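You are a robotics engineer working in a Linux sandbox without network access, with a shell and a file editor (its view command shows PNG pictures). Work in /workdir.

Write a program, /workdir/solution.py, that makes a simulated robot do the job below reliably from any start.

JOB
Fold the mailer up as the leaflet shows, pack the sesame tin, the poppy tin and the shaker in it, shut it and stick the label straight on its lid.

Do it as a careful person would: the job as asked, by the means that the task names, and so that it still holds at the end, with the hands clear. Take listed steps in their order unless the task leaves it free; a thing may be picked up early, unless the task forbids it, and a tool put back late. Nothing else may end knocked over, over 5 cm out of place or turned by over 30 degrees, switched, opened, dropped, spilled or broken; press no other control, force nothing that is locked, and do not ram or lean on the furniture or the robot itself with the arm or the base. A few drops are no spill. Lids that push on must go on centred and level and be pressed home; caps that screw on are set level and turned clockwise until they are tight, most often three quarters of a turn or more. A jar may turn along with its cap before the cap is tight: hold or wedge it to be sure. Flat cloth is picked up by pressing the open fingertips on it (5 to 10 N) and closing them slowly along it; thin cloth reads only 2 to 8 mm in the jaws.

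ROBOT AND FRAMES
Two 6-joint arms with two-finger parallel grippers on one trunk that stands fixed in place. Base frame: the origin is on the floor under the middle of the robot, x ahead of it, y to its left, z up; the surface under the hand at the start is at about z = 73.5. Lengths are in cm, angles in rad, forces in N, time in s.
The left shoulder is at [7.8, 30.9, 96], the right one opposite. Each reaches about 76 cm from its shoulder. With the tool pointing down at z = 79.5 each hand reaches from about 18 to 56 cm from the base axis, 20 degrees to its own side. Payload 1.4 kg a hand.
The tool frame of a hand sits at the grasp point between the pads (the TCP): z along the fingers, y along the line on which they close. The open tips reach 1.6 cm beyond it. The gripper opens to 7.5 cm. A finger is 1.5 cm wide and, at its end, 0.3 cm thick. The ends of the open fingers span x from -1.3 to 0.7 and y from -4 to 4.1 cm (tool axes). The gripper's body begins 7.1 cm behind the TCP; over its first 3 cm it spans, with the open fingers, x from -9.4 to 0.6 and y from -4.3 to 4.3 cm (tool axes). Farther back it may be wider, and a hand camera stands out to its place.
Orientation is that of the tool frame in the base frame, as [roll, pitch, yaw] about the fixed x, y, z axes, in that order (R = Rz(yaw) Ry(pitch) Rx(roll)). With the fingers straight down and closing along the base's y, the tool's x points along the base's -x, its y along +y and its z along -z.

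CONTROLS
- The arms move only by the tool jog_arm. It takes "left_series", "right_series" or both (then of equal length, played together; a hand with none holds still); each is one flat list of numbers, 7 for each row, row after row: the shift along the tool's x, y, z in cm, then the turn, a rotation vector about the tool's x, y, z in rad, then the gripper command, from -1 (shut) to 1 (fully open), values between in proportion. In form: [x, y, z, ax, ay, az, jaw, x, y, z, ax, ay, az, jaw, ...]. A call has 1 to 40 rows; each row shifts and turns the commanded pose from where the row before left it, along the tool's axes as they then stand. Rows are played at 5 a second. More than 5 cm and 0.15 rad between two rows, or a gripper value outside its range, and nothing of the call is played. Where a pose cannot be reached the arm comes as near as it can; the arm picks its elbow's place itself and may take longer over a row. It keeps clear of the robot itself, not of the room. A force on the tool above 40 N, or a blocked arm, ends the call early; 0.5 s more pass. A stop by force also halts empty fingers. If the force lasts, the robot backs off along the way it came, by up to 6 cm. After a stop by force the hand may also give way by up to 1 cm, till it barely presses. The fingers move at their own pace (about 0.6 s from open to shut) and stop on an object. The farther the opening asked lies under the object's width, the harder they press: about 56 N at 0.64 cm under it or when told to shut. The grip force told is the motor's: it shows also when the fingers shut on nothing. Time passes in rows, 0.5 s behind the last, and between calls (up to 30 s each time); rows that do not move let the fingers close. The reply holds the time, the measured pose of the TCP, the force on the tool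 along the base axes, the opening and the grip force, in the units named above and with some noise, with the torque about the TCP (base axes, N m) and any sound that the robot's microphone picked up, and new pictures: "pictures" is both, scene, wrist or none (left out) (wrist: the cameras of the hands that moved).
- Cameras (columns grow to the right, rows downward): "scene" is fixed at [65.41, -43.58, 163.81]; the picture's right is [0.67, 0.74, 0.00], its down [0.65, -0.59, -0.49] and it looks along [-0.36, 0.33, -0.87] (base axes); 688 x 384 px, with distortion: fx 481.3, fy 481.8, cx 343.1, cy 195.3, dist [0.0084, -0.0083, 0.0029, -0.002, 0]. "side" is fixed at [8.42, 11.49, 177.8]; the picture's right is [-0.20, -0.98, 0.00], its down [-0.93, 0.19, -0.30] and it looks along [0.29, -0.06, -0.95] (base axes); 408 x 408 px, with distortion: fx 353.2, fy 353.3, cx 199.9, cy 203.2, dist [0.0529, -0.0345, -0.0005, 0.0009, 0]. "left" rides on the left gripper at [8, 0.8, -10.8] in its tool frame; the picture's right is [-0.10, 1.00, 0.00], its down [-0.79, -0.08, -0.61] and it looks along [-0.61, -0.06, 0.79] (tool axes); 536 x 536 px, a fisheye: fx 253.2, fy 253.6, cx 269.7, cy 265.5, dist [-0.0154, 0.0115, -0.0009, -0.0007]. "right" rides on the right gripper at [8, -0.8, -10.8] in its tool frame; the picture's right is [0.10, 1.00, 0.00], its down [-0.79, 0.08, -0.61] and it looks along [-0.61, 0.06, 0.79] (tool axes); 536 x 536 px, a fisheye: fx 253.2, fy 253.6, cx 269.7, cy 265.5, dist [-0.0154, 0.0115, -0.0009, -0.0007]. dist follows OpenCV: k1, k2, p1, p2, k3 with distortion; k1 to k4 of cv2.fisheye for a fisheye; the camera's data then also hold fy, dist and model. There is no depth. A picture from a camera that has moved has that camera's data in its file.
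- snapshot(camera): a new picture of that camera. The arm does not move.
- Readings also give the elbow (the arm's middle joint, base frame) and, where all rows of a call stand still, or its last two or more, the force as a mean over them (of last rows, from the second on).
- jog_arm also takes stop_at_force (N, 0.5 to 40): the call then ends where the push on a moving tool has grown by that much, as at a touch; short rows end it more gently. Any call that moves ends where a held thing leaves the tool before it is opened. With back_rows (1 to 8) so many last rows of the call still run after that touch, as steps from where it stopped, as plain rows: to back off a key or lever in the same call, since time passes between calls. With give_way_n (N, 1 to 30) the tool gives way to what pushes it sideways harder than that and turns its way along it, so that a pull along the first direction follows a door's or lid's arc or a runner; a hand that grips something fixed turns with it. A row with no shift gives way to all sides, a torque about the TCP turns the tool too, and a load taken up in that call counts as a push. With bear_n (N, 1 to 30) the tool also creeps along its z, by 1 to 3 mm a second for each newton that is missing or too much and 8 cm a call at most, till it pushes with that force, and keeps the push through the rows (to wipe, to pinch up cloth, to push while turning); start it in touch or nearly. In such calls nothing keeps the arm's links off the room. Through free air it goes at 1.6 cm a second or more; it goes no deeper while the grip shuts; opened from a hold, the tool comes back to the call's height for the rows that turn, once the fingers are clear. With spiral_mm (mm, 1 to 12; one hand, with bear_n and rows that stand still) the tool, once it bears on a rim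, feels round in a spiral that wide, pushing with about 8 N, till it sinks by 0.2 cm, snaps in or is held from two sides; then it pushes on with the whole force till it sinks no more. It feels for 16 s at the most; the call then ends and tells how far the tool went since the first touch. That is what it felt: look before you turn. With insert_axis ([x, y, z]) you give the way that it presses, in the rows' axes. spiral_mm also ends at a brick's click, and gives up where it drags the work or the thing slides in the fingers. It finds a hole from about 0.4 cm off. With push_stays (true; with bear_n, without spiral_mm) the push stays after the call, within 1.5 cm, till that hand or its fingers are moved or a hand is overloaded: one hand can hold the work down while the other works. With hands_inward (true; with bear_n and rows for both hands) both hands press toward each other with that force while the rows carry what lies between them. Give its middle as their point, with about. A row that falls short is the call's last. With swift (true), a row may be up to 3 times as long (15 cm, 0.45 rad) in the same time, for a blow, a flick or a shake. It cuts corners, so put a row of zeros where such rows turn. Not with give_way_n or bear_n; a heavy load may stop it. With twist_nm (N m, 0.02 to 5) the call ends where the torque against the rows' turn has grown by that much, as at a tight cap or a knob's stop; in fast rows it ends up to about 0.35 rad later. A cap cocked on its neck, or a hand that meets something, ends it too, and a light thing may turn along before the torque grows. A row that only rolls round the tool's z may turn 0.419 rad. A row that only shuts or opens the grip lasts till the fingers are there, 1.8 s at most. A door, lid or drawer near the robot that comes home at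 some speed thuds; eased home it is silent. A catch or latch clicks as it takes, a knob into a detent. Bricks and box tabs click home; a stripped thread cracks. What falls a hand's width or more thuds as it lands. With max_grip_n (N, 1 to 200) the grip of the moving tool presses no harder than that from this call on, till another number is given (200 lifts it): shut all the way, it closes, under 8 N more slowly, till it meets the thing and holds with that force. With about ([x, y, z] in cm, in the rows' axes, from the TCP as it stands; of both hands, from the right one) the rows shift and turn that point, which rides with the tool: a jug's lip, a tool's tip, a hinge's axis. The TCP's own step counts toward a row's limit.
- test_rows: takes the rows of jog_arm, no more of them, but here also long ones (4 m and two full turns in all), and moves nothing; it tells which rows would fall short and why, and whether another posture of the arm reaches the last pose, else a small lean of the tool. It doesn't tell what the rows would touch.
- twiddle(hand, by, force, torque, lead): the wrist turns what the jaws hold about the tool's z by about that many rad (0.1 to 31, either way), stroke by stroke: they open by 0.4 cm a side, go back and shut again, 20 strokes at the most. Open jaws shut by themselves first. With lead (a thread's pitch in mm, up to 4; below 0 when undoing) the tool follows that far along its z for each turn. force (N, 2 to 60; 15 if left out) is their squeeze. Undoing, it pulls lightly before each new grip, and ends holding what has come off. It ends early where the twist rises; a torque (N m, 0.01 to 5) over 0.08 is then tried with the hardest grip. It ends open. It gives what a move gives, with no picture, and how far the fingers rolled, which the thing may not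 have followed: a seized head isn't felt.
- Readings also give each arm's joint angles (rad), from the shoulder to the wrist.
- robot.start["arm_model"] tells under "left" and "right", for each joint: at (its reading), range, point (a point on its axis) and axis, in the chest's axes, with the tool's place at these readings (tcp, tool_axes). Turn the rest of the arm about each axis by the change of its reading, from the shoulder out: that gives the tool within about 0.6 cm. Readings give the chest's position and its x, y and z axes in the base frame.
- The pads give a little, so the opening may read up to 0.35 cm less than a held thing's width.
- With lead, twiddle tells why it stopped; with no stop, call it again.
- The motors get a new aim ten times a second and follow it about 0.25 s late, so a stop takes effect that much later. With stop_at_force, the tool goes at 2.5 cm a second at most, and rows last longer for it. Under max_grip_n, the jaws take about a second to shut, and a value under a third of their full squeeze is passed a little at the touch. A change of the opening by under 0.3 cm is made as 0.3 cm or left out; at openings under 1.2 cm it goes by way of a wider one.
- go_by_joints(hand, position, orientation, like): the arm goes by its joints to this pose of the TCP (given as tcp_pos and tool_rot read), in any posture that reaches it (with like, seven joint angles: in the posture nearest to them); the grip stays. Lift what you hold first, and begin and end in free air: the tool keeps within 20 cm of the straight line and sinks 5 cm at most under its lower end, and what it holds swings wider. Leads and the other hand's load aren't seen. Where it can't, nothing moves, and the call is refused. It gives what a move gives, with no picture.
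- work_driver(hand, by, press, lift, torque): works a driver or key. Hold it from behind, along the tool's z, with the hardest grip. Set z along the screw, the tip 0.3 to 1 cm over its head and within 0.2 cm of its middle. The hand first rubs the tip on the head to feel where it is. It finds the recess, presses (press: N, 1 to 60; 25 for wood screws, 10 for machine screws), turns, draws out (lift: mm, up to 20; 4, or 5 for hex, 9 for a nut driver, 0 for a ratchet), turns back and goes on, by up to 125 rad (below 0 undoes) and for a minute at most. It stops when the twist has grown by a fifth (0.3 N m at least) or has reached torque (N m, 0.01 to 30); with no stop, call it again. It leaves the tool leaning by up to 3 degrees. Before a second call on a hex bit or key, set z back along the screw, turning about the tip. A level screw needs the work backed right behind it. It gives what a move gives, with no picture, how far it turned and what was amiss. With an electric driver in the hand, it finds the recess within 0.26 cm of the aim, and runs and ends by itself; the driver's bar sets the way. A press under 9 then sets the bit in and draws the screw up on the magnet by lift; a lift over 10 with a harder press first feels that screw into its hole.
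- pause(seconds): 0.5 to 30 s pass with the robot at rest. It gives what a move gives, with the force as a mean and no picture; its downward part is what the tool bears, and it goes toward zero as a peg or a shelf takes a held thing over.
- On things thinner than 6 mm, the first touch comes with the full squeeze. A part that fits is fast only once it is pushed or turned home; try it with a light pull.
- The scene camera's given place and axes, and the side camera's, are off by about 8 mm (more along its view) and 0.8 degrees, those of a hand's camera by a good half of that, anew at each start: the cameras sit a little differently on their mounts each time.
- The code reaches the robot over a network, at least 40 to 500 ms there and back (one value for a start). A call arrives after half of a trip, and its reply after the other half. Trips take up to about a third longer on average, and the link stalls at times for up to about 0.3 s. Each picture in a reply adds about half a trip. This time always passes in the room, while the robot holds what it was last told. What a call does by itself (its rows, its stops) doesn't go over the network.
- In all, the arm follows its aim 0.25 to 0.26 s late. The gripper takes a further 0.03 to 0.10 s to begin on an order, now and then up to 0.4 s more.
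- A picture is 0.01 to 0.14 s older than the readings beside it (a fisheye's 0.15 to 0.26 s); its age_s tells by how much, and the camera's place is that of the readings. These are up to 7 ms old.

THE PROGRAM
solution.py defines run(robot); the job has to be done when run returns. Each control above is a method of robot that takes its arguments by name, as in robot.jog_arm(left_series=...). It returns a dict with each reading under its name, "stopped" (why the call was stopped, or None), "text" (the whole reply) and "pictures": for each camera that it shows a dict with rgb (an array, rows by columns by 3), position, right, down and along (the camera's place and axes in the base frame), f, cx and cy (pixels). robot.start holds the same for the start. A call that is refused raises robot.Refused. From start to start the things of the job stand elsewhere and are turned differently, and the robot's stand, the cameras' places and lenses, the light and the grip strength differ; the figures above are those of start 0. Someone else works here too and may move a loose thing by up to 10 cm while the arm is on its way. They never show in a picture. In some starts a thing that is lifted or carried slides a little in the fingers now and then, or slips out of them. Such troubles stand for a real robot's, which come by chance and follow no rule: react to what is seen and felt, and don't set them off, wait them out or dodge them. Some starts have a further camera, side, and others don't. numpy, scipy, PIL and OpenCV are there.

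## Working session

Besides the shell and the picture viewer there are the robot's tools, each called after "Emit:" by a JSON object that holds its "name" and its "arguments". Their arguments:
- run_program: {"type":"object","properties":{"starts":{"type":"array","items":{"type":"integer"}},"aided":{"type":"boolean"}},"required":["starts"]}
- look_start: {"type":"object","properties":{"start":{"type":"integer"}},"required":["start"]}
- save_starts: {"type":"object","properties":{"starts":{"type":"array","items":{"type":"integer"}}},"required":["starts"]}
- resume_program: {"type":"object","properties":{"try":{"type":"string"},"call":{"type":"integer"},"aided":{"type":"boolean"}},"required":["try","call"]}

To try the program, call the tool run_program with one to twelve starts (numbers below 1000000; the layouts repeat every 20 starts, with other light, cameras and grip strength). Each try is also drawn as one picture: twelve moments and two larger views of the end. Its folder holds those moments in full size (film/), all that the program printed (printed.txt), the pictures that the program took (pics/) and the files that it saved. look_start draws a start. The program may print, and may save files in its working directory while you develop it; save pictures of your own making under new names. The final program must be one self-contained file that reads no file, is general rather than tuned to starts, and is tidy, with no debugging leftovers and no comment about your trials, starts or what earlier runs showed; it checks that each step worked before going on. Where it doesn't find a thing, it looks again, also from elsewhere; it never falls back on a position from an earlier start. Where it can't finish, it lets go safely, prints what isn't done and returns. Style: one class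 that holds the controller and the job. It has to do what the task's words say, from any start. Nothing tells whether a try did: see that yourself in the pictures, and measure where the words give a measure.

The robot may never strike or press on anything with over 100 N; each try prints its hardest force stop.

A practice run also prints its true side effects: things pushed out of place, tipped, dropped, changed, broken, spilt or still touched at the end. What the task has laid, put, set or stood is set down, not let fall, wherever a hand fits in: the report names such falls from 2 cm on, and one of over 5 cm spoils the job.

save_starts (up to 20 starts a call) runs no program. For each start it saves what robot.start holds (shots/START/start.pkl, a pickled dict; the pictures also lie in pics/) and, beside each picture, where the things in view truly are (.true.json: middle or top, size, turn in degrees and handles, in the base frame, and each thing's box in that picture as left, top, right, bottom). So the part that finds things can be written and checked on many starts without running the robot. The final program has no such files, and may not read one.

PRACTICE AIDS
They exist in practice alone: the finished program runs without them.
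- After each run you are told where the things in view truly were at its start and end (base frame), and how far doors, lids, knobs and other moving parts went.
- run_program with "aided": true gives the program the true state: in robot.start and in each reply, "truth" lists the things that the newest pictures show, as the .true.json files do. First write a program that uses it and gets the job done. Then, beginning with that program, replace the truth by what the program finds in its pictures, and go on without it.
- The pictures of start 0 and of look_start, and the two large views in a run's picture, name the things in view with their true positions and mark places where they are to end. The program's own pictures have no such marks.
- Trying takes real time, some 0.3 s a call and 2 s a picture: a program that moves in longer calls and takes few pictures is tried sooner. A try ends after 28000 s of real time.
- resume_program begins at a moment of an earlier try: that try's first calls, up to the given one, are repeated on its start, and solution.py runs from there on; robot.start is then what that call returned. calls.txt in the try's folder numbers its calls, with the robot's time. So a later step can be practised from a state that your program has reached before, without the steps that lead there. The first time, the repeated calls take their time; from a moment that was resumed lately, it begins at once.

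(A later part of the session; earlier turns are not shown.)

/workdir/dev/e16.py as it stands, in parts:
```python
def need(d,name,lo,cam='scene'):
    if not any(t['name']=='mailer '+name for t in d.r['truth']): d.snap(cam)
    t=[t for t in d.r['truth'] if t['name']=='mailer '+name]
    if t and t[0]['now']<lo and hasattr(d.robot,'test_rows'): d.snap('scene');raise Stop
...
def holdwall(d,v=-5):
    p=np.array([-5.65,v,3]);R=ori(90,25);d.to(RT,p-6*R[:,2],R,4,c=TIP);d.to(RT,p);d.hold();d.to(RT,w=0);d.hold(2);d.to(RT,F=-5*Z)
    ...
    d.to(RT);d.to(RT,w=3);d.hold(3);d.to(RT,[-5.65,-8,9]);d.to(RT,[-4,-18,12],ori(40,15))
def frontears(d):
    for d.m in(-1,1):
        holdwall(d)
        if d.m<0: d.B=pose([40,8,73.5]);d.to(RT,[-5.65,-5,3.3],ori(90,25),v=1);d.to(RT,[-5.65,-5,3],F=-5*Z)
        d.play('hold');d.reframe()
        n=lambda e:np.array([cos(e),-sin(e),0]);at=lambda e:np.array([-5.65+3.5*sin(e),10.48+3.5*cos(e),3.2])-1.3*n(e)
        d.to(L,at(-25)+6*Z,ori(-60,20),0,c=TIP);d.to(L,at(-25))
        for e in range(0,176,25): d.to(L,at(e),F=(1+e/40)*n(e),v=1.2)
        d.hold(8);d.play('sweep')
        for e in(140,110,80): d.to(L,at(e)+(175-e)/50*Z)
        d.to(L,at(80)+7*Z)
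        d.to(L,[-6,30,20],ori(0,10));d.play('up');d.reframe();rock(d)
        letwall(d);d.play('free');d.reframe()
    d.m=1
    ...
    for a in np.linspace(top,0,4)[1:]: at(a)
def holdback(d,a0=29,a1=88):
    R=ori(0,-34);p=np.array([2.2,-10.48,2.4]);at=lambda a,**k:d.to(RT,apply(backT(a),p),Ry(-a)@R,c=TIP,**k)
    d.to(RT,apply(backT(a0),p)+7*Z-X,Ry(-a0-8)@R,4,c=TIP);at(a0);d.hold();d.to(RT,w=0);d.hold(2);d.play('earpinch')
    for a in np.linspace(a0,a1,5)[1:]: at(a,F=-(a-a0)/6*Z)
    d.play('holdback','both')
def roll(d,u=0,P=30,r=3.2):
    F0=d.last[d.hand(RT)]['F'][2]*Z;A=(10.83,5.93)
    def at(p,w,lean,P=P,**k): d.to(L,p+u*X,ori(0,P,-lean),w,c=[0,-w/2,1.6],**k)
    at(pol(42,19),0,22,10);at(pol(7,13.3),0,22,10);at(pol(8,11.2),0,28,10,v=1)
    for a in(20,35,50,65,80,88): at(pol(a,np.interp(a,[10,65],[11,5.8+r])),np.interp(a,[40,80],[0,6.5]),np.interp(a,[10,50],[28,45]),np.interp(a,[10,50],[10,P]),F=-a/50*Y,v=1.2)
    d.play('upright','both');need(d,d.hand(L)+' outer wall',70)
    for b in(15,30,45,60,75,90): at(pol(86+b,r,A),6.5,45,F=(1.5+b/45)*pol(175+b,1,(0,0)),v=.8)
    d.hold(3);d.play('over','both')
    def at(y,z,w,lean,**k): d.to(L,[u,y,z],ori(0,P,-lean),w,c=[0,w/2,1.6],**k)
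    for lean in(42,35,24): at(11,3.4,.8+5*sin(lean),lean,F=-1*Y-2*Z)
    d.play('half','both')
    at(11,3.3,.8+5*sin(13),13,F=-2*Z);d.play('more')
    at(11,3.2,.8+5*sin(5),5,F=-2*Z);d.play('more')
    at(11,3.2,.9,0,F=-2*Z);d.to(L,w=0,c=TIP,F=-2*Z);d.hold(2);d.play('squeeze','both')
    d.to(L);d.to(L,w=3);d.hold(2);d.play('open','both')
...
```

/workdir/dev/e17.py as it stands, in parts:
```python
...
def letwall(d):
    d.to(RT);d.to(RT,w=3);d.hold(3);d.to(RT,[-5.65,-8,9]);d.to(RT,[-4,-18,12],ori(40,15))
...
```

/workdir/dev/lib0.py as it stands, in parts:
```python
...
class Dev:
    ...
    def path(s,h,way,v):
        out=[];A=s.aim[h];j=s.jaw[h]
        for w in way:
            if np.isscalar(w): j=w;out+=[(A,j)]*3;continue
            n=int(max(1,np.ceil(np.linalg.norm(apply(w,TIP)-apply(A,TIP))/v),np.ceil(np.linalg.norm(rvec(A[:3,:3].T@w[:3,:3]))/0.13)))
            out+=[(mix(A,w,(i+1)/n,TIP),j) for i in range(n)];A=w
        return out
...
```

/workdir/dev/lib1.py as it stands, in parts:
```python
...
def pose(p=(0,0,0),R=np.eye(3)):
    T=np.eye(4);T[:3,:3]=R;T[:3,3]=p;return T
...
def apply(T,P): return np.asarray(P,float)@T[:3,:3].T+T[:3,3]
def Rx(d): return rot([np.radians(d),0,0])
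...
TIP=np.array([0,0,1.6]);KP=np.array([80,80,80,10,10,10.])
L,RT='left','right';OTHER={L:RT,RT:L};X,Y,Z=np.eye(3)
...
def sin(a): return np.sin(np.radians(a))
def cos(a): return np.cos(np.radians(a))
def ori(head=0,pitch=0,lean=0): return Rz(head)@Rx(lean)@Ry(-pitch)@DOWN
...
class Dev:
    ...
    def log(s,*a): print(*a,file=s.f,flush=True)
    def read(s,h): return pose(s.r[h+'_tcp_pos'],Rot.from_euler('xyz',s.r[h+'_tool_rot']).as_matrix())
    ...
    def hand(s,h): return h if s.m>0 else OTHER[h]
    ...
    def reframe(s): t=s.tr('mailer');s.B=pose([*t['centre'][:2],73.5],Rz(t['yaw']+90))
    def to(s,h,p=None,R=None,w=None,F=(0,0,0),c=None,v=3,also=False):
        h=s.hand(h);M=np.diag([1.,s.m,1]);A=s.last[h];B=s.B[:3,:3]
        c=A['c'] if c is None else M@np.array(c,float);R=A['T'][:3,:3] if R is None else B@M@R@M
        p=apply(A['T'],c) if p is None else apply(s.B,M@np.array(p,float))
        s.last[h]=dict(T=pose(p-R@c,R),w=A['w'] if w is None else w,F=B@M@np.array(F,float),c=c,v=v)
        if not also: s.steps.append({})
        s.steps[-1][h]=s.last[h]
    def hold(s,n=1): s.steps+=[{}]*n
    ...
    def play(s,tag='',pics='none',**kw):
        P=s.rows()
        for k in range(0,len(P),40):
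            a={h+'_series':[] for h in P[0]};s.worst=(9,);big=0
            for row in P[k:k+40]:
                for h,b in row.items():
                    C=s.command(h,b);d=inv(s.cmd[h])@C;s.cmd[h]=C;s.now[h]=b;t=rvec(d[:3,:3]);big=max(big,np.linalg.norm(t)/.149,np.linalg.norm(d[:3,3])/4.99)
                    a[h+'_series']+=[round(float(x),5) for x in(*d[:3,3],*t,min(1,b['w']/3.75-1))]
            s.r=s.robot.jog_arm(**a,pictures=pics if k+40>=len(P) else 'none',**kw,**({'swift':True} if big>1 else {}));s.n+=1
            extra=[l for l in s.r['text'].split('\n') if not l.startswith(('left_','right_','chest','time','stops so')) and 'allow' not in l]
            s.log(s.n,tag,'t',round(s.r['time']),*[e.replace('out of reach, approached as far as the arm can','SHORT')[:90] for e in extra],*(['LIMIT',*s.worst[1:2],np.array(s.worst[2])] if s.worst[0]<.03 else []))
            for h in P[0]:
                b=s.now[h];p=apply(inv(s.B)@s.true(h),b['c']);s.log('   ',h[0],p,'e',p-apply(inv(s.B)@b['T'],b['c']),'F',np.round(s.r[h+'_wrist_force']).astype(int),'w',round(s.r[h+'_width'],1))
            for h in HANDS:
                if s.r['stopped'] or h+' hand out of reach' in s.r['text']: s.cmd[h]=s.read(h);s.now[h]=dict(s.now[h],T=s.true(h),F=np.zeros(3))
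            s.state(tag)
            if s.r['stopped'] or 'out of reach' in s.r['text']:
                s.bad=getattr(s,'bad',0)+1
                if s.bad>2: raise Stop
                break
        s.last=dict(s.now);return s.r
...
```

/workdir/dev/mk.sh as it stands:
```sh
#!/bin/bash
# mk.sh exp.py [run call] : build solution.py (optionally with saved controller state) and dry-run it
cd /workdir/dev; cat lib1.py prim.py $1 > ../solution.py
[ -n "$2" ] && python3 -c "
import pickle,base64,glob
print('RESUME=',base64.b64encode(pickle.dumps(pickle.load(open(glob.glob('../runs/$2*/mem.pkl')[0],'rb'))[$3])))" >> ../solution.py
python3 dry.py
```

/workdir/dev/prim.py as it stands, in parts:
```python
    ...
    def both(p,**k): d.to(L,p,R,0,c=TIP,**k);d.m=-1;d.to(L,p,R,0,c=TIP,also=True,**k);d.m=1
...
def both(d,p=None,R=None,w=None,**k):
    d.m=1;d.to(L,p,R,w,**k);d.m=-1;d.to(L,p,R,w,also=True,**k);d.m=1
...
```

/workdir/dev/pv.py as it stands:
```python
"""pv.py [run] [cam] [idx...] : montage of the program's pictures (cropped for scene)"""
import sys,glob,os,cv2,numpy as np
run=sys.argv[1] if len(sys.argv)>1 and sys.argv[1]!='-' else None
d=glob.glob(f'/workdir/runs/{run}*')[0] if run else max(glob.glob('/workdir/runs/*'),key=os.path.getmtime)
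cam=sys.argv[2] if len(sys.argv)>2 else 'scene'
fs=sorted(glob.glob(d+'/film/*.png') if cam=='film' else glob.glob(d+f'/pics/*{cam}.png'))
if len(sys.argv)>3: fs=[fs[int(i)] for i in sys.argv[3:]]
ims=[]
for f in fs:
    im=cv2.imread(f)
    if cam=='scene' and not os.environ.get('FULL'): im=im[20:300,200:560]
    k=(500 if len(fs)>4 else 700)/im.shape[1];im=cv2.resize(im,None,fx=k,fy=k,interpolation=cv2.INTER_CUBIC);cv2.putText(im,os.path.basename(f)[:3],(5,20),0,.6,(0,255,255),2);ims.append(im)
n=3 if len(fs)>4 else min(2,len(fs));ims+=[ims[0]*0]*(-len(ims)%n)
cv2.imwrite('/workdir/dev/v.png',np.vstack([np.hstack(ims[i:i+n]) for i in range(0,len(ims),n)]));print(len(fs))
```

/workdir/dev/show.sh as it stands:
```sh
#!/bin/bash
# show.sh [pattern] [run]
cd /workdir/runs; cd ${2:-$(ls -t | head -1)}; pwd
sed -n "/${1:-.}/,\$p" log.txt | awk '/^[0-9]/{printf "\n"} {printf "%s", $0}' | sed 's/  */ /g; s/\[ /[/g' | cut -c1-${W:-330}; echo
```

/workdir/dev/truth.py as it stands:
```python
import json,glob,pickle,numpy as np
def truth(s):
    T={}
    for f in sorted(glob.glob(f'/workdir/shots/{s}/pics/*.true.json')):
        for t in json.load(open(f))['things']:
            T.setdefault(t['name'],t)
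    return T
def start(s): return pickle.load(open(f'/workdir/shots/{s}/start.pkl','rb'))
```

```bash
cd /workdir/dev; ./show.sh; python3 pv.py - right
```

```text
/workdir/runs/042_start16

54 earpinch t 216 l [5.7 10.5 3.4] e [-0.1 -0. 0. ] F [-3 0 0] w 0.2 LBE=90 LOW=4 M=[38.7,6.6,73.7]-1/0
55 holdback t 218 l [3.3 10. 2.6] e [-0. -0.5 0.2] F [4 1 11] w 0.2 BW=88 LBE=88 M=[38.8,6.5,73.8]0/1
56 upright t 224 r [-0.4 -11. 9.3] e [-0.4 0.2 0.1] F [-1 -4 4] w 6.5 LBE=87 LFE=81 M=[38.8,6.6,73.7]0/0 RIW=5 ROW=86 RWT=6
57 over t 228 r [-0.3 -7.8 5.9] e [-0.3 -0.2 -0.3] F [0 0 3] w 6.5 M=[38.8,6.6,73.6]0/0 RIW=10 ROW=89 RWT=92
58 half t 229 r [-0.3 -10.6 4. ] e [-0.3 0.4 0.6] F [-7 -5 4] w 2.7 RFE=90 RIW=26 ROW=90 RWT=99
59 more t 231 stopped in row 2 (right hand): the held thing left the tool; the commanded pose is now the r [-0.1 -10.4 4.3] e [-0.1 0.6 1. ] F [0 -1 0] w 2.0 LBE=88 M=[39.2,6.7,73.9]0/2 RFE=89 RIW=53 ROW=89 RWT=98
60 more t 232 r [-0.2 -10.1 4.3] e [-0.2 0.9 1.1] F [-4 -5 7] w 1.5 LBE=87 M=[39.0,6.9,73.7]1/0 RIW=65 RWT=96
61 squeeze t 233 r [-0.2 -9.5 4.4] e [-0.2 1.1 1.2] F [-4 -5 10] w 1.4 M=[39.1,6.9,73.7]1/0
62 open t 235 r [0.2 -9.7 3.7] e [0.2 0.9 0.5] F [-1 0 4] w 3.0 LFE=80 RIW=57 RWT=98

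5
```

View /workdir/dev/v.png

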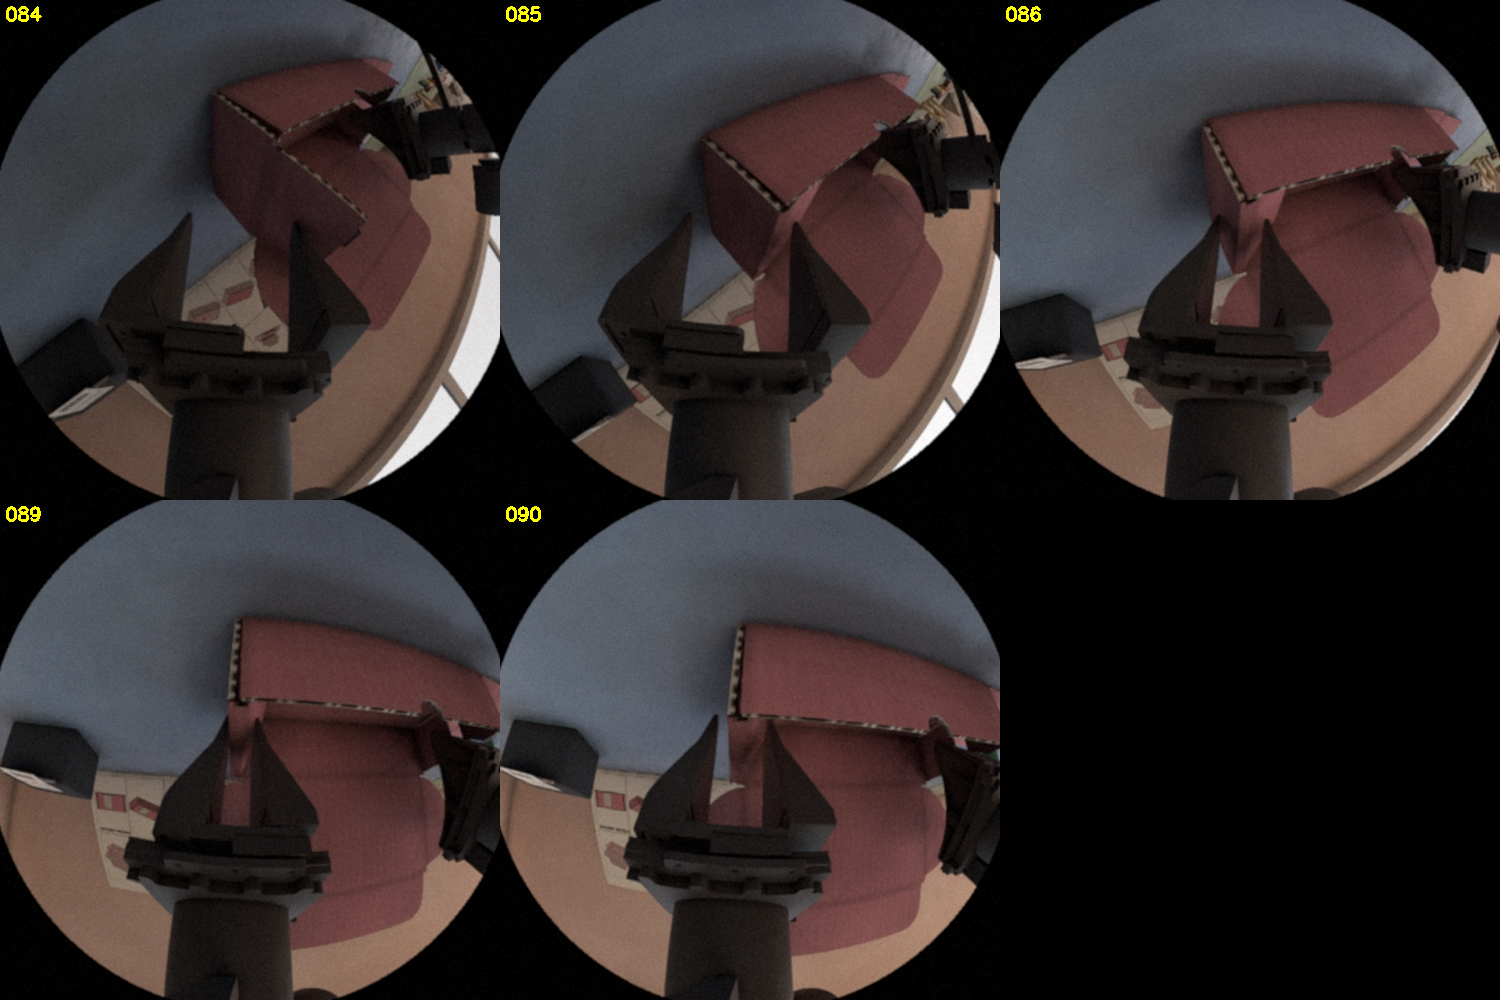

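```bash
cd /workdir/dev; sed '/^def job/,$d' e16.py > e17.py; cat >> e17.py <<'EOF'
def job(d):
    d.m=-1;d.bad=-3;d.reframe()
    d.to(L,[0,11,3.5],ori(0,30,2),3.4,c=[0,1.7,1.6]);d.to(L,[0,11,1.1],F=-2*Z,v=.7);d.play('deep','wrist')
    d.to(L,[0,11,1.2],ori(0,30,1),2,c=[0,1,1.6]);d.to(L,[0,10.5,1.3],ori(0,30,0),0,c=TIP);d.hold(2);d.play('squeeze','both')
    d.to(L,w=4);d.hold(3);d.play('open','both')
    d.to(RT,w=3);d.hold(3);d.to(RT,[0,-10.5,10],ori(0,40));d.to(RT,[-2,-20,13],ori(0,30));d.to(L,[-2,10.5,10]);d.play('free','both')
EOF
./mk.sh e17.py 042 62
```

```text
calls 4 time 9
```

Emit:
{"name": "resume_program", "arguments": {"try": "042_start16", "call": 62, "aided": true}}

```text
start 16: the program ran to its end; ended at 245 s after 4 calls; force stops 0; side effects: gift box right side is still touched; gift box right inner is still touched; gift box front is still touched; picture: runs/043_start16/film.png
truly, at the start (base frame, cm): mailer middle [28.3, -1.7, 73.6], turned -89.0 degrees; sesame tin middle [66.3, 25.2, 74.7], turned -146.0 degrees; mailer inside top [28.7, -1.7, 73.8], turned -89.0 degrees; poppy tin middle [54.9, 18.0, 74.7], turned -46.0 degrees; shaker middle [45.6, 27.9, 75.2], turned 151.0 degrees; label middle [48.3, -29.9, 81.0], turned -102.0 degrees; mailer left inner wall middle [27.8, 18.5, 73.6], turned to 0.0 degrees (shut 90.0, open 0.0); mailer left wall top middle [27.9, 15.3, 73.6], turned to 0.0 degrees (shut 90.0, open 0.0); mailer left back ear middle [36.4, 11.5, 73.6], turned to 0.0 degrees (shut 90.0, open 0.0); mailer left outer wall middle [28.0, 12.1, 73.6], turned to 0.0 degrees (shut 90.0, open 0.0); mailer left lid wing middle [45.0, 10.5, 73.6], turned to 0.0 degrees (shut 90.0, open 0.0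); mailer right outer wall middle [28.6, -15.4, 73.6], turned to 0.0 degrees (shut 90.0, open 0.0); mailer right front ear middle [20.2, -14.9, 73.6], turned to -0.0 degrees (shut 90.0, open 0.0); mailer front wall middle [19.8, -1.9, 73.6], turned to -0.0 degrees (shut 90.0, open 0.0); mailer right wall top middle [28.7, -18.7, 73.6], turned to 0.0 degrees (shut 90.0, open 0.0); mailer left front ear middle [19.6, 11.1, 73.6], turned to -0.0 degrees (shut 90.0, open 0.0)
truly, at the end (base frame, cm): mailer middle [35.7, 4.3, 79.3], turned -84.0 degrees; sesame tin middle [66.3, 25.2, 74.7], turned -146.0 degrees; mailer inside top [36.1, 4.4, 79.3], turned -84.0 degrees; poppy tin middle [54.1, 37.3, 74.7], turned -22.0 degrees; shaker middle [47.3, 41.2, 75.2], turned 170.0 degrees; label middle [48.3, -29.9, 81.0], turned -102.0 degrees; mailer right front ear middle [34.5, -5.2, 85.7], turned to 89.4 degrees (shut 90.0, open 0.0); mailer right inner wall middle [37.9, -3.3, 84.7], turned to 84.4 degrees (shut 90.0, open 0.0); mailer right outer wall middle [37.8, -5.5, 84.4], turned to 88.2 degrees (shut 90.0, open 0.0); mailer right wall top middle [38.8, -4.6, 87.1], turned to 63.5 degrees (shut 90.0, open 0.0); mailer right back ear middle [41.3, -5.0, 83.3], turned to 89.1 degrees (shut 90.0, open 0.0); mailer front wall middle [31.0, 4.9, 84.0], turned to 82.8 degrees (shut 90.0, open 0.0); mailer left inner wall middle [34.1, 24.0, 75.7], turned to 0.8 degrees (shut 90.0, open 0.0); mailer back wall middle [42.5, 5.1, 79.7], turned to 79.7 degrees (shut 90.0, open 0.0); mailer left lid wing middle [45.5, 18.7, 84.0], turned to 0.1 degrees (shut 90.0, open 0.0); mailer left wall top middle [34.2, 20.9, 76.0], turned to 0.7 degrees (shut 90.0, open 0.0)
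truly, parts that move: mailer left inner wall turns from 90 (shut) to 0 (open) degrees: 0 at the start, 0 to 0.9 on the way, 0.8 at the end; mailer left wall top turns from 90 (shut) to 0 (open) degrees: 0 at the start, 0 to 0.8 on the way, 0.7 at the end; mailer left back ear turns from 90 (shut) to 0 (open) degrees: 0 at the start, 0 to 89.8 on the way, 86.8 at the end; mailer left outer wall turns from 90 (shut) to 0 (open) degrees: 0 at the start, 0 to 3.7 on the way, 3.7 at the end; mailer left lid wing turns from 90 (shut) to 0 (open) degrees: 0 at the start, 0 to 0.1 on the way, 0.1 at the end; mailer right outer wall turns from 90 (shut) to 0 (open) degrees: 0 at the start, 0 to 90.3 on the way, 88.2 at the end; mailer right front ear turns from 90 (shut) to 0 (open) degrees: -0 at the start, -0 to 93.8 on the way, 89.4 at the end; mailer front wall turns from 90 (shut) to 0 (open) degrees: -0 at the start, -0 to 88.1 on the way, 82.8 at the end
```

```bash
cd /workdir/dev; ./show.sh; cat > pv2.py <<'EOF'
"""pv2.py run cam:idx ... : one row of pictures"""
import sys,glob,os,cv2,numpy as np
d=glob.glob(f'/workdir/runs/{sys.argv[1]}*')[0] if sys.argv[1]!='-' else max(glob.glob('/workdir/runs/*'),key=os.path.getmtime);ims=[];S=int(os.environ.get('S',440))
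for a in sys.argv[2:]:
    cam,i=a.split(':');f=sorted(glob.glob(d+'/film/*.png') if cam=='film' else glob.glob(d+f'/pics/*{cam}.png'))[int(i)];im=cv2.imread(f)
    if cam=='scene': im=im[10:290,240:520]
    im=cv2.resize(im,(S,S),interpolation=cv2.INTER_CUBIC);cv2.putText(im,os.path.basename(f)[:3],(5,20),0,.6,(0,255,255),2);ims.append(im)
n=min(3,len(ims));ims+=[ims[0]*0]*(-len(ims)%n)
cv2.imwrite('/workdir/dev/v.png',np.vstack([np.hstack(ims[i:i+n]) for i in range(0,len(ims),n)]))
EOF
python3 pv2.py - right:-1 left:-1 scene:-1
```

```text
/workdir/runs/043_start16

63 deep t 237 r [-0.4 -11. 1. ] e [-0.4 -0. -0.1] F [0 0 4] w 3.5 RBE=89 RIW=60
64 squeeze t 238 r [-0.3 -10.3 1. ] e [-0.3 0.2 -0.3] F [1 3 -2] w 0.8 LFE=81 M=[39.1,6.8,73.7]1/0 RBE=90 RFE=90 RIW=112 ROW=90 RWT=68
65 open t 241 r [-0.4 -10.4 1.1] e [-0.4 0.1 -0.2] F [2 1 -1] w 4.0 M=[39.0,6.7,73.7]1/0 RBE=89 RFE=89 RIW=94 ROW=89 RWT=70
66 free t 244 l [-2.2 20. 12.6] e [-0.2 -0. -0.4] F [0 0 0] w 3.0 r [-2.6 -10.8 9.5] e [-0.6 -0.3 -0.5] F [5 5 -3] w 4.0 BW=80 FW=83 M=[35.7,4.3,79.3]6/25 RIW=84 ROW=88 RWT=64
```

View /workdir/dev/v.png

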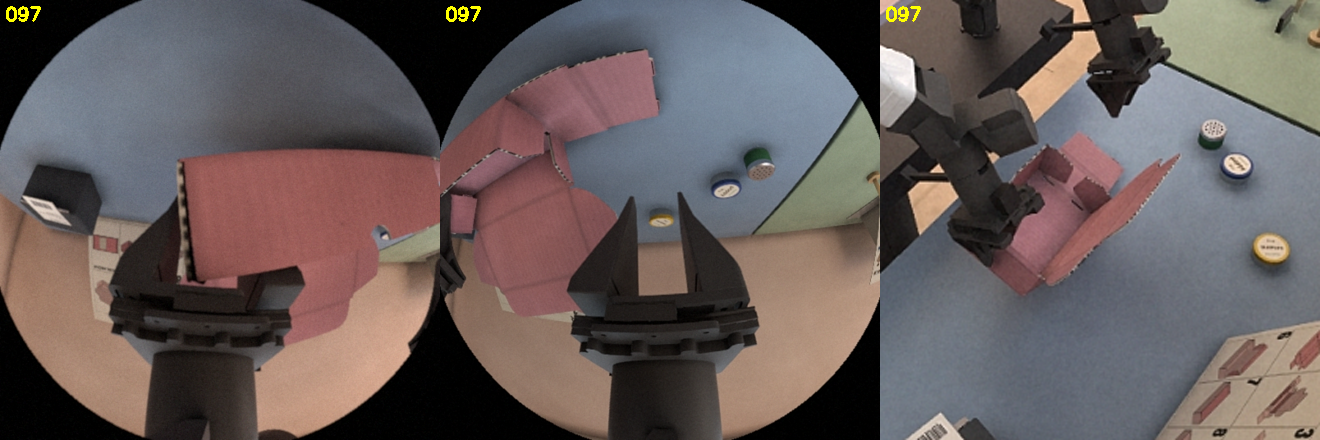

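```bash
cd /workdir/dev; sed '/^def job/,$d' e16.py > e17.py; cat >> e17.py <<'EOF'
def job(d):
    d.m=-1;d.bad=-9;d.reframe()
    d.to(L,F=-15*Z);d.hold(2);d.play('down15')
    d.to(L,F=-2*Z);d.hold(4);d.play('grip6',max_grip_n=6);d.log(d.r['right_grasp_force'])
    d.to(L,F=-8*Z);d.hold(2);d.play('down8')
    d.to(L,F=-15*Z);d.hold(2);d.play('down15')
    d.to(L);d.to(L,w=2);d.hold(3);d.play('open',max_grip_n=200)
    d.to(L,[0,10.5,2.5]);d.to(RT,F=-12*Z,also=True);d.play('higher');d.to(L,w=0);d.hold(3);d.play('squeeze')
    d.to(L,F=-20*Z);d.hold(2);d.play('down20')
    d.to(L,F=-20*Z);d.hold(4);d.play('grip12',max_grip_n=12)
    d.to(L,R=ori(0,30,10),F=-10*Z);d.hold(2);d.play('lean')
    d.to(L,R=ori(0,30,0));d.to(L,w=3);d.hold(3);d.play('open','both',max_grip_n=200)
EOF
./mk.sh e17.py 043 64
```

```text
calls 11 time 18
```

Emit:
{"name": "resume_program", "arguments": {"try": "043_start16", "call": 64, "aided": true}}

```text
start 16: the program ran to its end; ended at 256 s after 11 calls; force stops 0; side effects: gift box left front ear is still touched; gift box left back ear is still touched; picture: runs/044_start16/film.png
truly, at the start (base frame, cm): mailer middle [28.3, -1.7, 73.6], turned -89.0 degrees; sesame tin middle [66.3, 25.2, 74.7], turned -146.0 degrees; mailer inside top [28.7, -1.7, 73.8], turned -89.0 degrees; poppy tin middle [54.9, 18.0, 74.7], turned -46.0 degrees; shaker middle [45.6, 27.9, 75.2], turned 151.0 degrees; label middle [48.3, -29.9, 81.0], turned -102.0 degrees; mailer left inner wall middle [27.8, 18.5, 73.6], turned to 0.0 degrees (shut 90.0, open 0.0); mailer left wall top middle [27.9, 15.3, 73.6], turned to 0.0 degrees (shut 90.0, open 0.0); mailer left back ear middle [36.4, 11.5, 73.6], turned to 0.0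 degrees (shut 90.0, open 0.0); mailer left outer wall middle [28.0, 12.1, 73.6], turned to 0.0 degrees (shut 90.0, open 0.0); mailer left lid wing middle [45.0, 10.5, 73.6], turned to 0.0 degrees (shut 90.0, open 0.0); mailer right outer wall middle [28.6, -15.4, 73.6], turned to 0.0 degrees (shut 90.0, open 0.0); mailer right front ear middle [20.2, -14.9, 73.6], turned to -0.0 degrees (shut 90.0, open 0.0); mailer front wall middle [19.8, -1.9, 73.6], turned to -0.0 degrees (shut 90.0, open 0.0); mailer right wall top middle [28.7, -18.7, 73.6], turned to 0.0 degrees (shut 90.0, open 0.0); mailer left front ear middle [19.6, 11.1, 73.6], turned to -0.0 degrees (shut 90.0, open 0.0)
truly, at the end (base frame, cm): mailer middle [39.1, 6.6, 73.7], turned -89.0 degrees; sesame tin middle [66.3, 25.2, 74.7], turned -146.0 degrees; mailer inside top [39.5, 6.6, 73.8], turned -89.0 degrees; poppy tin middle [54.1, 37.3, 74.7], turned -22.0 degrees; shaker middle [47.3, 41.2, 75.2], turned 170.0 degrees; label middle [48.3, -29.9, 81.0], turned -102.0 degrees; mailer left back ear middle [42.0, 17.3, 76.5], turned to 85.8 degrees (shut 90.0, open 0.0); mailer right outer wall middle [39.3, -4.3, 76.6], turned to 89.6 degrees (shut 90.0, open 0.0); mailer right inner wall middle [39.3, -3.6, 76.7], turned to 99.5 degrees (shut 90.0, open 0.0); mailer right front ear middle [36.1, -4.0, 76.5], turned to 89.5 degrees (shut 90.0, open 0.0); mailer right wall top middle [39.3, -4.0, 79.5], turned to 79.6 degrees (shut 90.0, open 0.0); mailer left outer wall middle [38.7, 20.3, 73.8], turned to 3.7 degrees (shut 90.0, open 0.0); mailer left front ear middle [35.5, 17.4, 76.5], turned to 79.2 degrees (shut 90.0, open 0.0); mailer left wall top middle [38.6, 23.5, 74.0], turned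 to 0.8 degrees (shut 90.0, open 0.0); mailer left lid wing middle [44.8, 18.5, 85.0], turned to 0.1 degrees (shut 90.0, open 0.0); mailer left inner wall middle [38.5, 26.7, 74.3], turned to 0.9 degrees (shut 90.0, open 0.0)
truly, parts that move: mailer left inner wall turns from 90 (shut) to 0 (open) degrees: 0 at the start, 0 to 0.9 on the way, 0.9 at the end; mailer left wall top turns from 90 (shut) to 0 (open) degrees: 0 at the start, 0 to 0.8 on the way, 0.8 at the end; mailer left back ear turns from 90 (shut) to 0 (open) degrees: 0 at the start, 0 to 87.2 on the way, 85.8 at the end; mailer left outer wall turns from 90 (shut) to 0 (open) degrees: 0 at the start, 0 to 3.7 on the way, 3.7 at the end; mailer left lid wing turns from 90 (shut) to 0 (open) degrees: 0 at the start, 0 to 0.1 on the way, 0.1 at the end; mailer right outer wall turns from 90 (shut) to 0 (open) degrees: 0 at the start, 0 to 90.4 on the way, 89.6 at the end; mailer right front ear turns from 90 (shut) to 0 (open) degrees: -0 at the start, -0 to 90 on the way, 89.5 at the end; mailer front wall turns from 90 (shut) to 0 (open) degrees: -0 at the start, -0 to -0 on the way, -0 at the end
```

```bash
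cd /workdir/dev; ./show.sh
```

```text
/workdir/runs/044_start16

65 down15 t 240 r [-0.4 -10.2 0.9] e [-0.4 0.2 -0.4] F [4 4 11] w 0.8 LFE=80 RIW=113 RWT=67
66 grip6 t 242 r [-0.3 -10.2 1. ] e [-0.3 0.2 -0.3] F [1 2 1] w 0.9 RIW=112 RWT=68
9.8
67 down8 t 243 r [-0.3 -10.2 0.9] e [-0.3 0.2 -0.4] F [4 4 4] w 0.9 M=[39.1,6.8,73.6]1/0 RIW=111 RWT=69
68 down15 t 245 r [-0.4 -10.2 0.7] e [-0.4 0.2 -0.6] F [2 3 10] w 0.9 M=[39.0,6.8,73.6]1/0 RIW=104 RWT=77
69 open t 247 r [-0.4 -10.4 0.9] e [-0.4 0. -0.4] F [0 0 -1] w 2.0 M=[39.0,6.8,73.7]1/0 RIW=102
70 higher t 248 l [2.8 10.3 2.3] e [-0.7 -0.1 -0.6] F [3 1 16] w 0.2 r [-0.6 -10.7 2. ] e [-0.6 -0.2 -0.5] F [1 0 -2] w 2.0 LBE=86 M=[39.0,6.7,73.7]1/0 RIW=101 RWT=78
71 squeeze t 250 r [-0.5 -10.5 2.1] e [-0.5 0. -0.4] F [0 1 0] w 0.8 LFE=79 M=[39.1,6.6,73.7]1/0 RIW=102
72 down20 t 251 r [-0.8 -10.6 1.7] e [-0.8 -0.1 -0.8] F [2 3 16] w 0.8 M=[39.0,6.6,73.6]1/0 RWT=79
73 grip12 t 253 heard: click, click r [-0.6 -10.5 1.8] e [-0.6 0. -0.7] F [0 1 15] w 0.9 RIW=100 RWT=80
74 lean t 254 r [-0.8 -10.5 1.8] e [-0.8 0. -0.7] F [-3 -6 10] w 1.4 
75 open t 256 r [-0.4 -10.8 2.1] e [-0.4 -0.3 -0.4] F [1 1 0] w 3.0 M=[39.1,6.6,73.7]1/0
```

```bash
cd /workdir/dev
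python3 - <<'EOF'
s=open('lib1.py').read()
s=s.replace("""        for k in range(0,len(P),40):
""","""        k=0
        while k<len(P):
""").replace("""            if s.r['stopped'] or 'out of reach' in s.r['text']:
                s.bad""","""            if 'left the tool' in s.r['text']:
                import re;k=min(len(P)-1,k+int(re.search(r'stopped in row (\\d+)',s.r['text'])[1])-1);P=[{**s.last,**row} for row in P];continue
            k+=40
            if s.r['stopped'] or 'out of reach' in s.r['text']:
                s.bad""")
open('lib1.py','w').write(s)
s=open('e16.py').read()
a=s.index('def frontears(');b=s.index('def holdback(');c=s.index('def roll(')
s=s[:a]+'''def frontear(d):
    R=ori(-90,38);n=lambda e:np.array([cos(e),-sin(e),0]);at=lambda e:np.array([-5.65+3.6*sin(e),10.48+3.6*cos(e),3])-.6*n(e)
    def go(p,w,**k): d.to(L,p,R,w,c=[0,w/2,1.6],**k)
    go(at(-35)+6*Z,0);go(at(-35),0)
    for e in(0,25,50,75,100,120): go(at(e),max(0,at(e)[0]+6.6),F=n(e),v=1.2)
    go([-3.2,7.4,3],2.8,v=1);go([-5.4,7,3],0);d.hold(2);d.play('sweep')
def frontears(d):
    holdwall(d);d.B=pose([40,8,73.5]);d.to(RT,[-5.65,-5,3.3],ori(90,25),v=1);d.to(RT,[-5.65,-5,3],F=-3*Z);d.play('hold');d.reframe()
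    frontear(d);d.to(L,F=-3*Z);d.to(RT);d.to(RT,w=3);d.hold(2);d.to(RT,[-5.65,-8,9]);d.m=-1;frontear(d)
    for d.m in(1,-1): d.to(L,[-3.3,9,3],w=5.5,c=TIP);d.hold(2);d.to(L,[-3.5,12.5,3.5]);d.to(L,[-4,16,11]);d.to(L,[-6,26,16],ori(-45,15),4)
    d.play('free','scene');d.reframe()
def pol(a,r,o=(10.83,.14)): return np.array([0,o[0]+r*cos(a),o[1]+r*sin(a)])
def rock(d,top=47):
    def at(a,z=2.6,**k): T=pose([0,-10.83,0],Rx(a))@pose([0,10.83,0]);d.to(RT,apply(T,[-5.65,-5,z]),T[:3,:3]@ori(90,5),c=TIP,**k)
    at(0,9,w=4);at(0);d.hold();d.to(RT,w=0);d.hold(2)
    for a in np.linspace(0,top,4)[1:]: at(a,F=-2*Z)
    d.hold(10);d.play('rock')
    for a in np.linspace(top,0,4)[1:]: at(a)
    d.to(RT,w=3);d.hold(2);at(0,9);d.to(RT,[-6,-28,18],ori(30,15));d.play('free');d.reframe()
'''+s[b:c]+'''def roll(d,u=0,P=30,r=3.4):
    A=(10.83,5.93)
    def at(p,w,lean,P=P,**k): d.to(L,p+u*X,ori(0,P,-lean),w,c=[0,-w/2,1.6],**k)
    at(pol(42,19),0,22,10);at(pol(7,13.3),0,22,10);at(pol(8,11.2),0,28,10,v=1)
    for a in(20,35,50,65,80,88): at(pol(a,np.interp(a,[10,65],[11,5.8+r])),np.interp(a,[40,80],[0,6.5]),np.interp(a,[10,50],[28,45]),np.interp(a,[10,50],[10,P]),F=-a/50*Y,v=1.2)
    d.play('upright','both');need(d,d.hand(L)+' outer wall',70)
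    for b in(15,30,45,60,75,90): at(pol(86+b,r,A),6.5,45,F=(1.5+b/90)*pol(175+b,1,(0,0)),v=.8)
    def at(y,z,w,lean,**k): d.to(L,[u,y,z],ori(0,P,-lean),w,c=[0,w/2,1.6],**k)
    at(11.2,3.3,4.8,40);at(11.1,3.1,3.8,28,F=-1*Z);at(11.1,2.6,3.4,14,F=-1*Z);at(11.1,1.9,3.2,0,F=-1*Z);d.play('half')
    at(11,1.9,1.6,0);d.to(L,[u,10.5,1.9],w=0,c=TIP);d.hold(2);d.play('squeeze')
    d.hold(2);d.to(L,[u,10.5,1],F=-18*Z,v=.2);d.hold(2);d.play('slide',max_grip_n=6)
    d.to(L);d.to(L,w=3);d.hold(2);d.to(L,[u,10.5,3]);d.play('open','both',max_grip_n=200)
def job(d):
    d.to(L,[-4,18,12],ori(-40,15));frontears(d)
    for d.m in(-1,1): rock(d)
    holdback(d,40);d.reframe();roll(d);d.to(L,w=0);d.hold(2);d.to(L,F=-5*Z)
    d.to(RT);d.to(RT,w=3);d.hold(2);d.to(RT,[0,-10.5,10],ori(0,40));d.play('swap','scene');d.reframe();d.m=-1;roll(d)
    d.to(RT,w=3);d.hold(2);both(d,[-1,10.5,9]);both(d,[-3,20,13],ori(0,20));d.play('free','both')
'''
open('e18.py','w').write(s)
EOF
./mk.sh e18.py 039 42
```

```text
calls 22 time 99
```

Emit:
{"name": "resume_program", "arguments": {"try": "039_start16", "call": 42, "aided": true}}

```text
start 16: the program ran to its end; ended at 228 s after 17 calls; force stops 0; side effects: gift box is still touched; gift box right back ear is still touched; gift box left inner is still touched; gift box right front ear is still touched; picture: runs/045_start16/film.png
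truly, at the start (base frame, cm): mailer middle [28.3, -1.7, 73.6], turned -89.0 degrees; sesame tin middle [66.3, 25.2, 74.7], turned -146.0 degrees; mailer inside top [28.7, -1.7, 73.8], turned -89.0 degrees; poppy tin middle [54.9, 18.0, 74.7], turned -46.0 degrees; shaker middle [45.6, 27.9, 75.2], turned 151.0 degrees; label middle [48.3, -29.9, 81.0], turned -102.0 degrees; mailer left inner wall middle [27.8, 18.5, 73.6], turned to 0.0 degrees (shut 90.0, open 0.0); mailer left wall top middle [27.9, 15.3, 73.6], turned to 0.0 degrees (shut 90.0, open 0.0); mailer left back ear middle [36.4, 11.5, 73.6], turned to 0.0 degrees (shut 90.0, open 0.0); mailer left outer wall middle [28.0, 12.1, 73.6], turned to 0.0 degrees (shut 90.0, open 0.0); mailer left lid wing middle [45.0, 10.5, 73.6], turned to 0.0 degrees (shut 90.0, open 0.0); mailer right outer wall middle [28.6, -15.4, 73.6], turned to 0.0 degrees (shut 90.0, open 0.0); mailer right front ear middle [20.2, -14.9, 73.6], turned to -0.0 degrees (shut 90.0, open 0.0); mailer front wall middle [19.8, -1.9, 73.6], turned to -0.0 degrees (shut 90.0, open 0.0); mailer right wall top middle [28.7, -18.7, 73.6], turned to 0.0 degrees (shut 90.0, open 0.0); mailer left front ear middle [19.6, 11.1, 73.6], turned to -0.0 degrees (shut 90.0, open 0.0)
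truly, at the end (base frame, cm): mailer middle [37.5, 8.5, 73.6], turned -89.0 degrees; sesame tin middle [66.3, 25.2, 74.7], turned -146.0 degrees; mailer inside top [37.9, 8.5, 73.8], turned -89.0 degrees; poppy tin middle [54.1, 37.3, 74.7], turned -22.0 degrees; shaker middle [47.3, 41.2, 75.2], turned 170.0 degrees; label middle [48.3, -29.9, 81.0], turned -102.0 degrees; mailer right back ear middle [41.0, -1.9, 76.6], turned to 89.6 degrees (shut 90.0, open 0.0); mailer left outer wall middle [37.2, 19.3, 76.6], turned to 89.6 degrees (shut 90.0, open 0.0); mailer left inner wall middle [37.3, 18.7, 76.7], turned to 95.8 degrees (shut 90.0, open 0.0); mailer left front ear middle [34.0, 18.9, 76.5], turned to 89.5 degrees (shut 90.0, open 0.0); mailer left wall top middle [37.3, 19.0, 79.5], turned to 84.6 degrees (shut 90.0, open 0.0); mailer right outer wall middle [37.8, -5.1, 74.6], turned to 18.3 degrees (shut 90.0, open 0.0); mailer right front ear middle [34.5, -1.6, 76.5], turned to 100.0 degrees (shut 90.0, open 0.0); mailer right wall top middle [37.9, -8.2, 75.6], turned to 1.2 degrees (shut 90.0, open 0.0); mailer right inner wall middle [37.9, -11.2, 76.7], turned to 1.2 degrees (shut 90.0, open 0.0); mailer right lid wing middle [44.1, -3.2, 85.0], turned to 0.1 degrees (shut 90.0, open 0.0)
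truly, parts that move: mailer left inner wall turns from 90 (shut) to 0 (open) degrees: 0 at the start, 0 to 104.2 on the way, 95.8 at the end; mailer left wall top turns from 90 (shut) to 0 (open) degrees: 0 at the start, 0 to 98.7 on the way, 84.6 at the end; mailer left back ear turns from 90 (shut) to 0 (open) degrees: 0 at the start, 0 to 89.2 on the way, 88.6 at the end; mailer left outer wall turns from 90 (shut) to 0 (open) degrees: 0 at the start, 0 to 90.3 on the way, 89.6 at the end; mailer left lid wing turns from 90 (shut) to 0 (open) degrees: 0 at the start, 0 to 0.1 on the way, 0.1 at the end; mailer right outer wall turns from 90 (shut) to 0 (open) degrees: 0 at the start, 0 to 41.5 on the way, 18.3 at the end; mailer right front ear turns from 90 (shut) to 0 (open) degrees: -0 at the start, -14.1 to 172 on the way, 100 at the end; mailer front wall turns from 90 (shut) to 0 (open) degrees: -0 at the start, -0 to 91.3 on the way, 88.1 at the end
```

```bash
cd /workdir/dev; ./show.sh; python3 pv2.py - right:-1 left:-1 scene:-1
```

```text
/workdir/runs/045_start16

43 hold t 155 l [-9.1 14.3 11.9] e [-0.1 0. -0.1] F [-2 0 0] w 0.0 r [-6.2 -5.3 2.6] e [-0.6 -0.3 -0.4] F [-1 -2 7] w 0.2 BW=39 FW=91 M=[39.1,8.3,73.6]1/0
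44 sweep t 161 l [-4.9 7.7 2.7] e [0.5 0.7 -0.3] F [4 3 0] w 0.6 FW=90 LFE=172 M=[39.4,8.2,73.6]0/0
45 sweep t 168 l [-5. 7.5 2.7] e [0.4 0.5 -0.3] F [4 0 2] w 0.6 r [-5.1 -8.2 2.8] e [0.3 -1.2 -0.2] F [3 -2 1] w 0.5 M=[39.4,8.2,73.6]1/0 RFE=172
46 free t 176 l [-6.1 25.9 16.2] e [-0.1 -0.1 0.2] F [0 0 -1] w 3.9 r [-6.2 -26.1 16. ] e [-0.2 -0.1 0. ] F [1 -1 -4] w 4.0 LFE=100 M=[38.6,9.2,73.7]1/0 RFE=100
47 rock t 184 l [-6.1 9. 5.4] e [-0.4 0.2 -0.6] F [-2 -1 1] w 0.2 BW=41 FW=91 LIW=1 LOW=45 LWT=2 M=[37.9,12.9,81.7]1/47
48 free t 190 l [-6.1 27.9 17.9] e [-0.1 -0.1 -0.1] F [-2 -1 -2] w 3.0 LOW=20 LWT=1 M=[38.2,9.2,73.6]1/0
49 rock t 198 r [-6.1 -9.4 5.4] e [-0.5 -0.7 -0.6] F [1 1 -1] w 0.2 FW=90 M=[37.5,4.8,82.0]1/46 RBE=88 RFE=99 RIW=2 ROW=42 RWT=3
50 free t 204 r [-6.3 -28.3 17.8] e [-0.3 -0.3 -0.2] F [6 4 2] w 3.0 LOW=19 M=[37.9,9.0,73.6]1/0 RIW=1 ROW=18 RWT=1
51 earpinch t 208 r [5.7 -10.7 3.4] e [-0.1 -0.2 0.1] F [-1 0 0] w 0.2 FW=88 L=-1 M=[37.9,8.5,73.7]1/0 RBE=90
52 holdback t 210 r [3.2 -10.3 2.5] e [-0.2 0.2 0.1] F [1 1 12] w 0.2 BW=87 M=[37.8,8.7,73.8]1/1 RBE=89 RFE=100
53 upright t 216 l [-0.5 10.8 9.4] e [-0.5 -0.4 0. ] F [1 2 -1] w 6.5 LIW=5 LOW=90 LWT=6 M=[37.7,8.7,73.9]2/1 RBE=90
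54 half t 220 stopped in row 18 (left hand): the held thing left the tool; the commanded pose is now the l [0.5 10.7 3.7] e [0.5 -0.4 1.8] F [5 -1 -2] w 3.3 LFE=95 LIW=32 LWT=98 M=[38.0,8.5,73.9]1/2
55 half t 222 l [0.2 10.7 2.1] e [0.2 -0.4 0.2] F [-1 1 4] w 3.2 r [3.1 -10.1 2.5] e [-0.3 0.1 0.1] F [4 -1 10] w 0.2 LFE=93 LIW=52 LWT=99 M=[37.8,8.5,73.7]1/1 RBE=89
56 squeeze t 224 l [0.2 10.3 2.3] e [0.2 -0.2 0.4] F [2 -4 2] w 0.9 LFE=90 LIW=104 LWT=76 M=[37.7,8.5,73.7]1/1 RBE=90
57 slide t 226 left hand SHORT: row 7 (row 7: the arm would meet the robot's body; short by 0.9 cm and 0. heard: click, click l [-0.7 10.2 0.5] e [-0.7 -0.3 -0.5] F [4 -3 11] w 0.9 LIW=96 LWT=84 M=[37.5,8.5,73.6]1/0
58 open t 227 left hand SHORT: row 1 (row 1: the arm would meet the robot's body; short by 0.8 cm and 0. l [-0.7 10.2 0.4] e [-0.7 -0.3 -2.6] F [3 -2 12] w 0.9 LWT=85
59 swap t 228 left hand SHORT: row 1 (row 1: the arm would meet the robot's body; short by 0.7 cm and 0. l [-0.9 10.5 0.4] e [0. 0.2 0. ] F [3 -1 11] w 1.5 r [3.6 -9.6 3.1] e [3.6 0.9 -6.9] F [4 1 10] w 0.2 
```

View /workdir/dev/v.png

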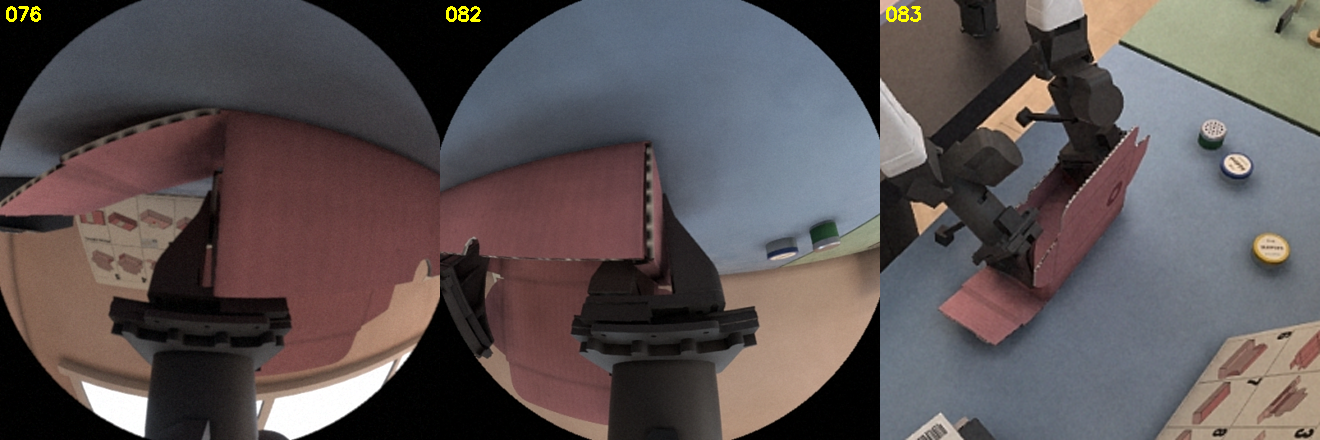

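```bash
cd /workdir/dev; python3 -c "
from dry import *
K=pickle.load(open('../runs/045_start16/keep.pkl','rb'))
for n,tag,r,c in K[-6:]:
    print(n,[l for l in r['text'].split('\n') if not l.startswith(('left_','right_','chest','time')) and 'allow' not in l], [k for k in r if not k.startswith(('left','right'))] if n==57 else '')
"; tail -4 ../runs/045_start16/calls.txt | cut -c1-300
```

```text
54 ['stopped in row 18 (left hand): the held thing left the tool; the commanded pose is now the measured one'] 
55 [] 
56 [] 
57 ["left hand out of reach, approached as far as the arm can: row 7 (row 7: the arm would meet the robot's body; short by 0.9 cm and 0.035 rad)", 'heard: click, click'] ['stopped', 'text', 'time', 'chest position', 'chest axes', 'heard', 'truth', 'pictures']
58 ["left hand out of reach, approached as far as the arm can: row 1 (row 1: the arm would meet the robot's body; short by 0.8 cm and 0.017 rad)"] 
59 ["left hand out of reach, approached as far as the arm can: row 1 (row 1: the arm would meet the robot's body; short by 0.7 cm and 0.017 rad)"] 
56 223.6 s jog_arm
57 225.6 s jog_arm
58 226.9 s jog_arm
59 228.3 s jog_arm
```

```bash
cd /workdir/dev; python3 - <<'EOF'
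s=open('e18.py').read()
s=s.replace("""    d.to(L,[-4,18,12],ori(-40,15));frontears(d)
    for d.m in(-1,1): rock(d)
""","""    holdwall(d,-2.5);d.B=pose([42,8,73.5]);d.to(RT,[-5.65,-2.5,3.3],ori(90,25),v=1);d.to(RT,[-5.65,-2.5,3]);letwall(d);d.play('move','scene');d.reframe()
""")
open('e19.py','w').write(s)
EOF
./mk.sh e19.py 045 50
```

```text
calls 15 time 55
```

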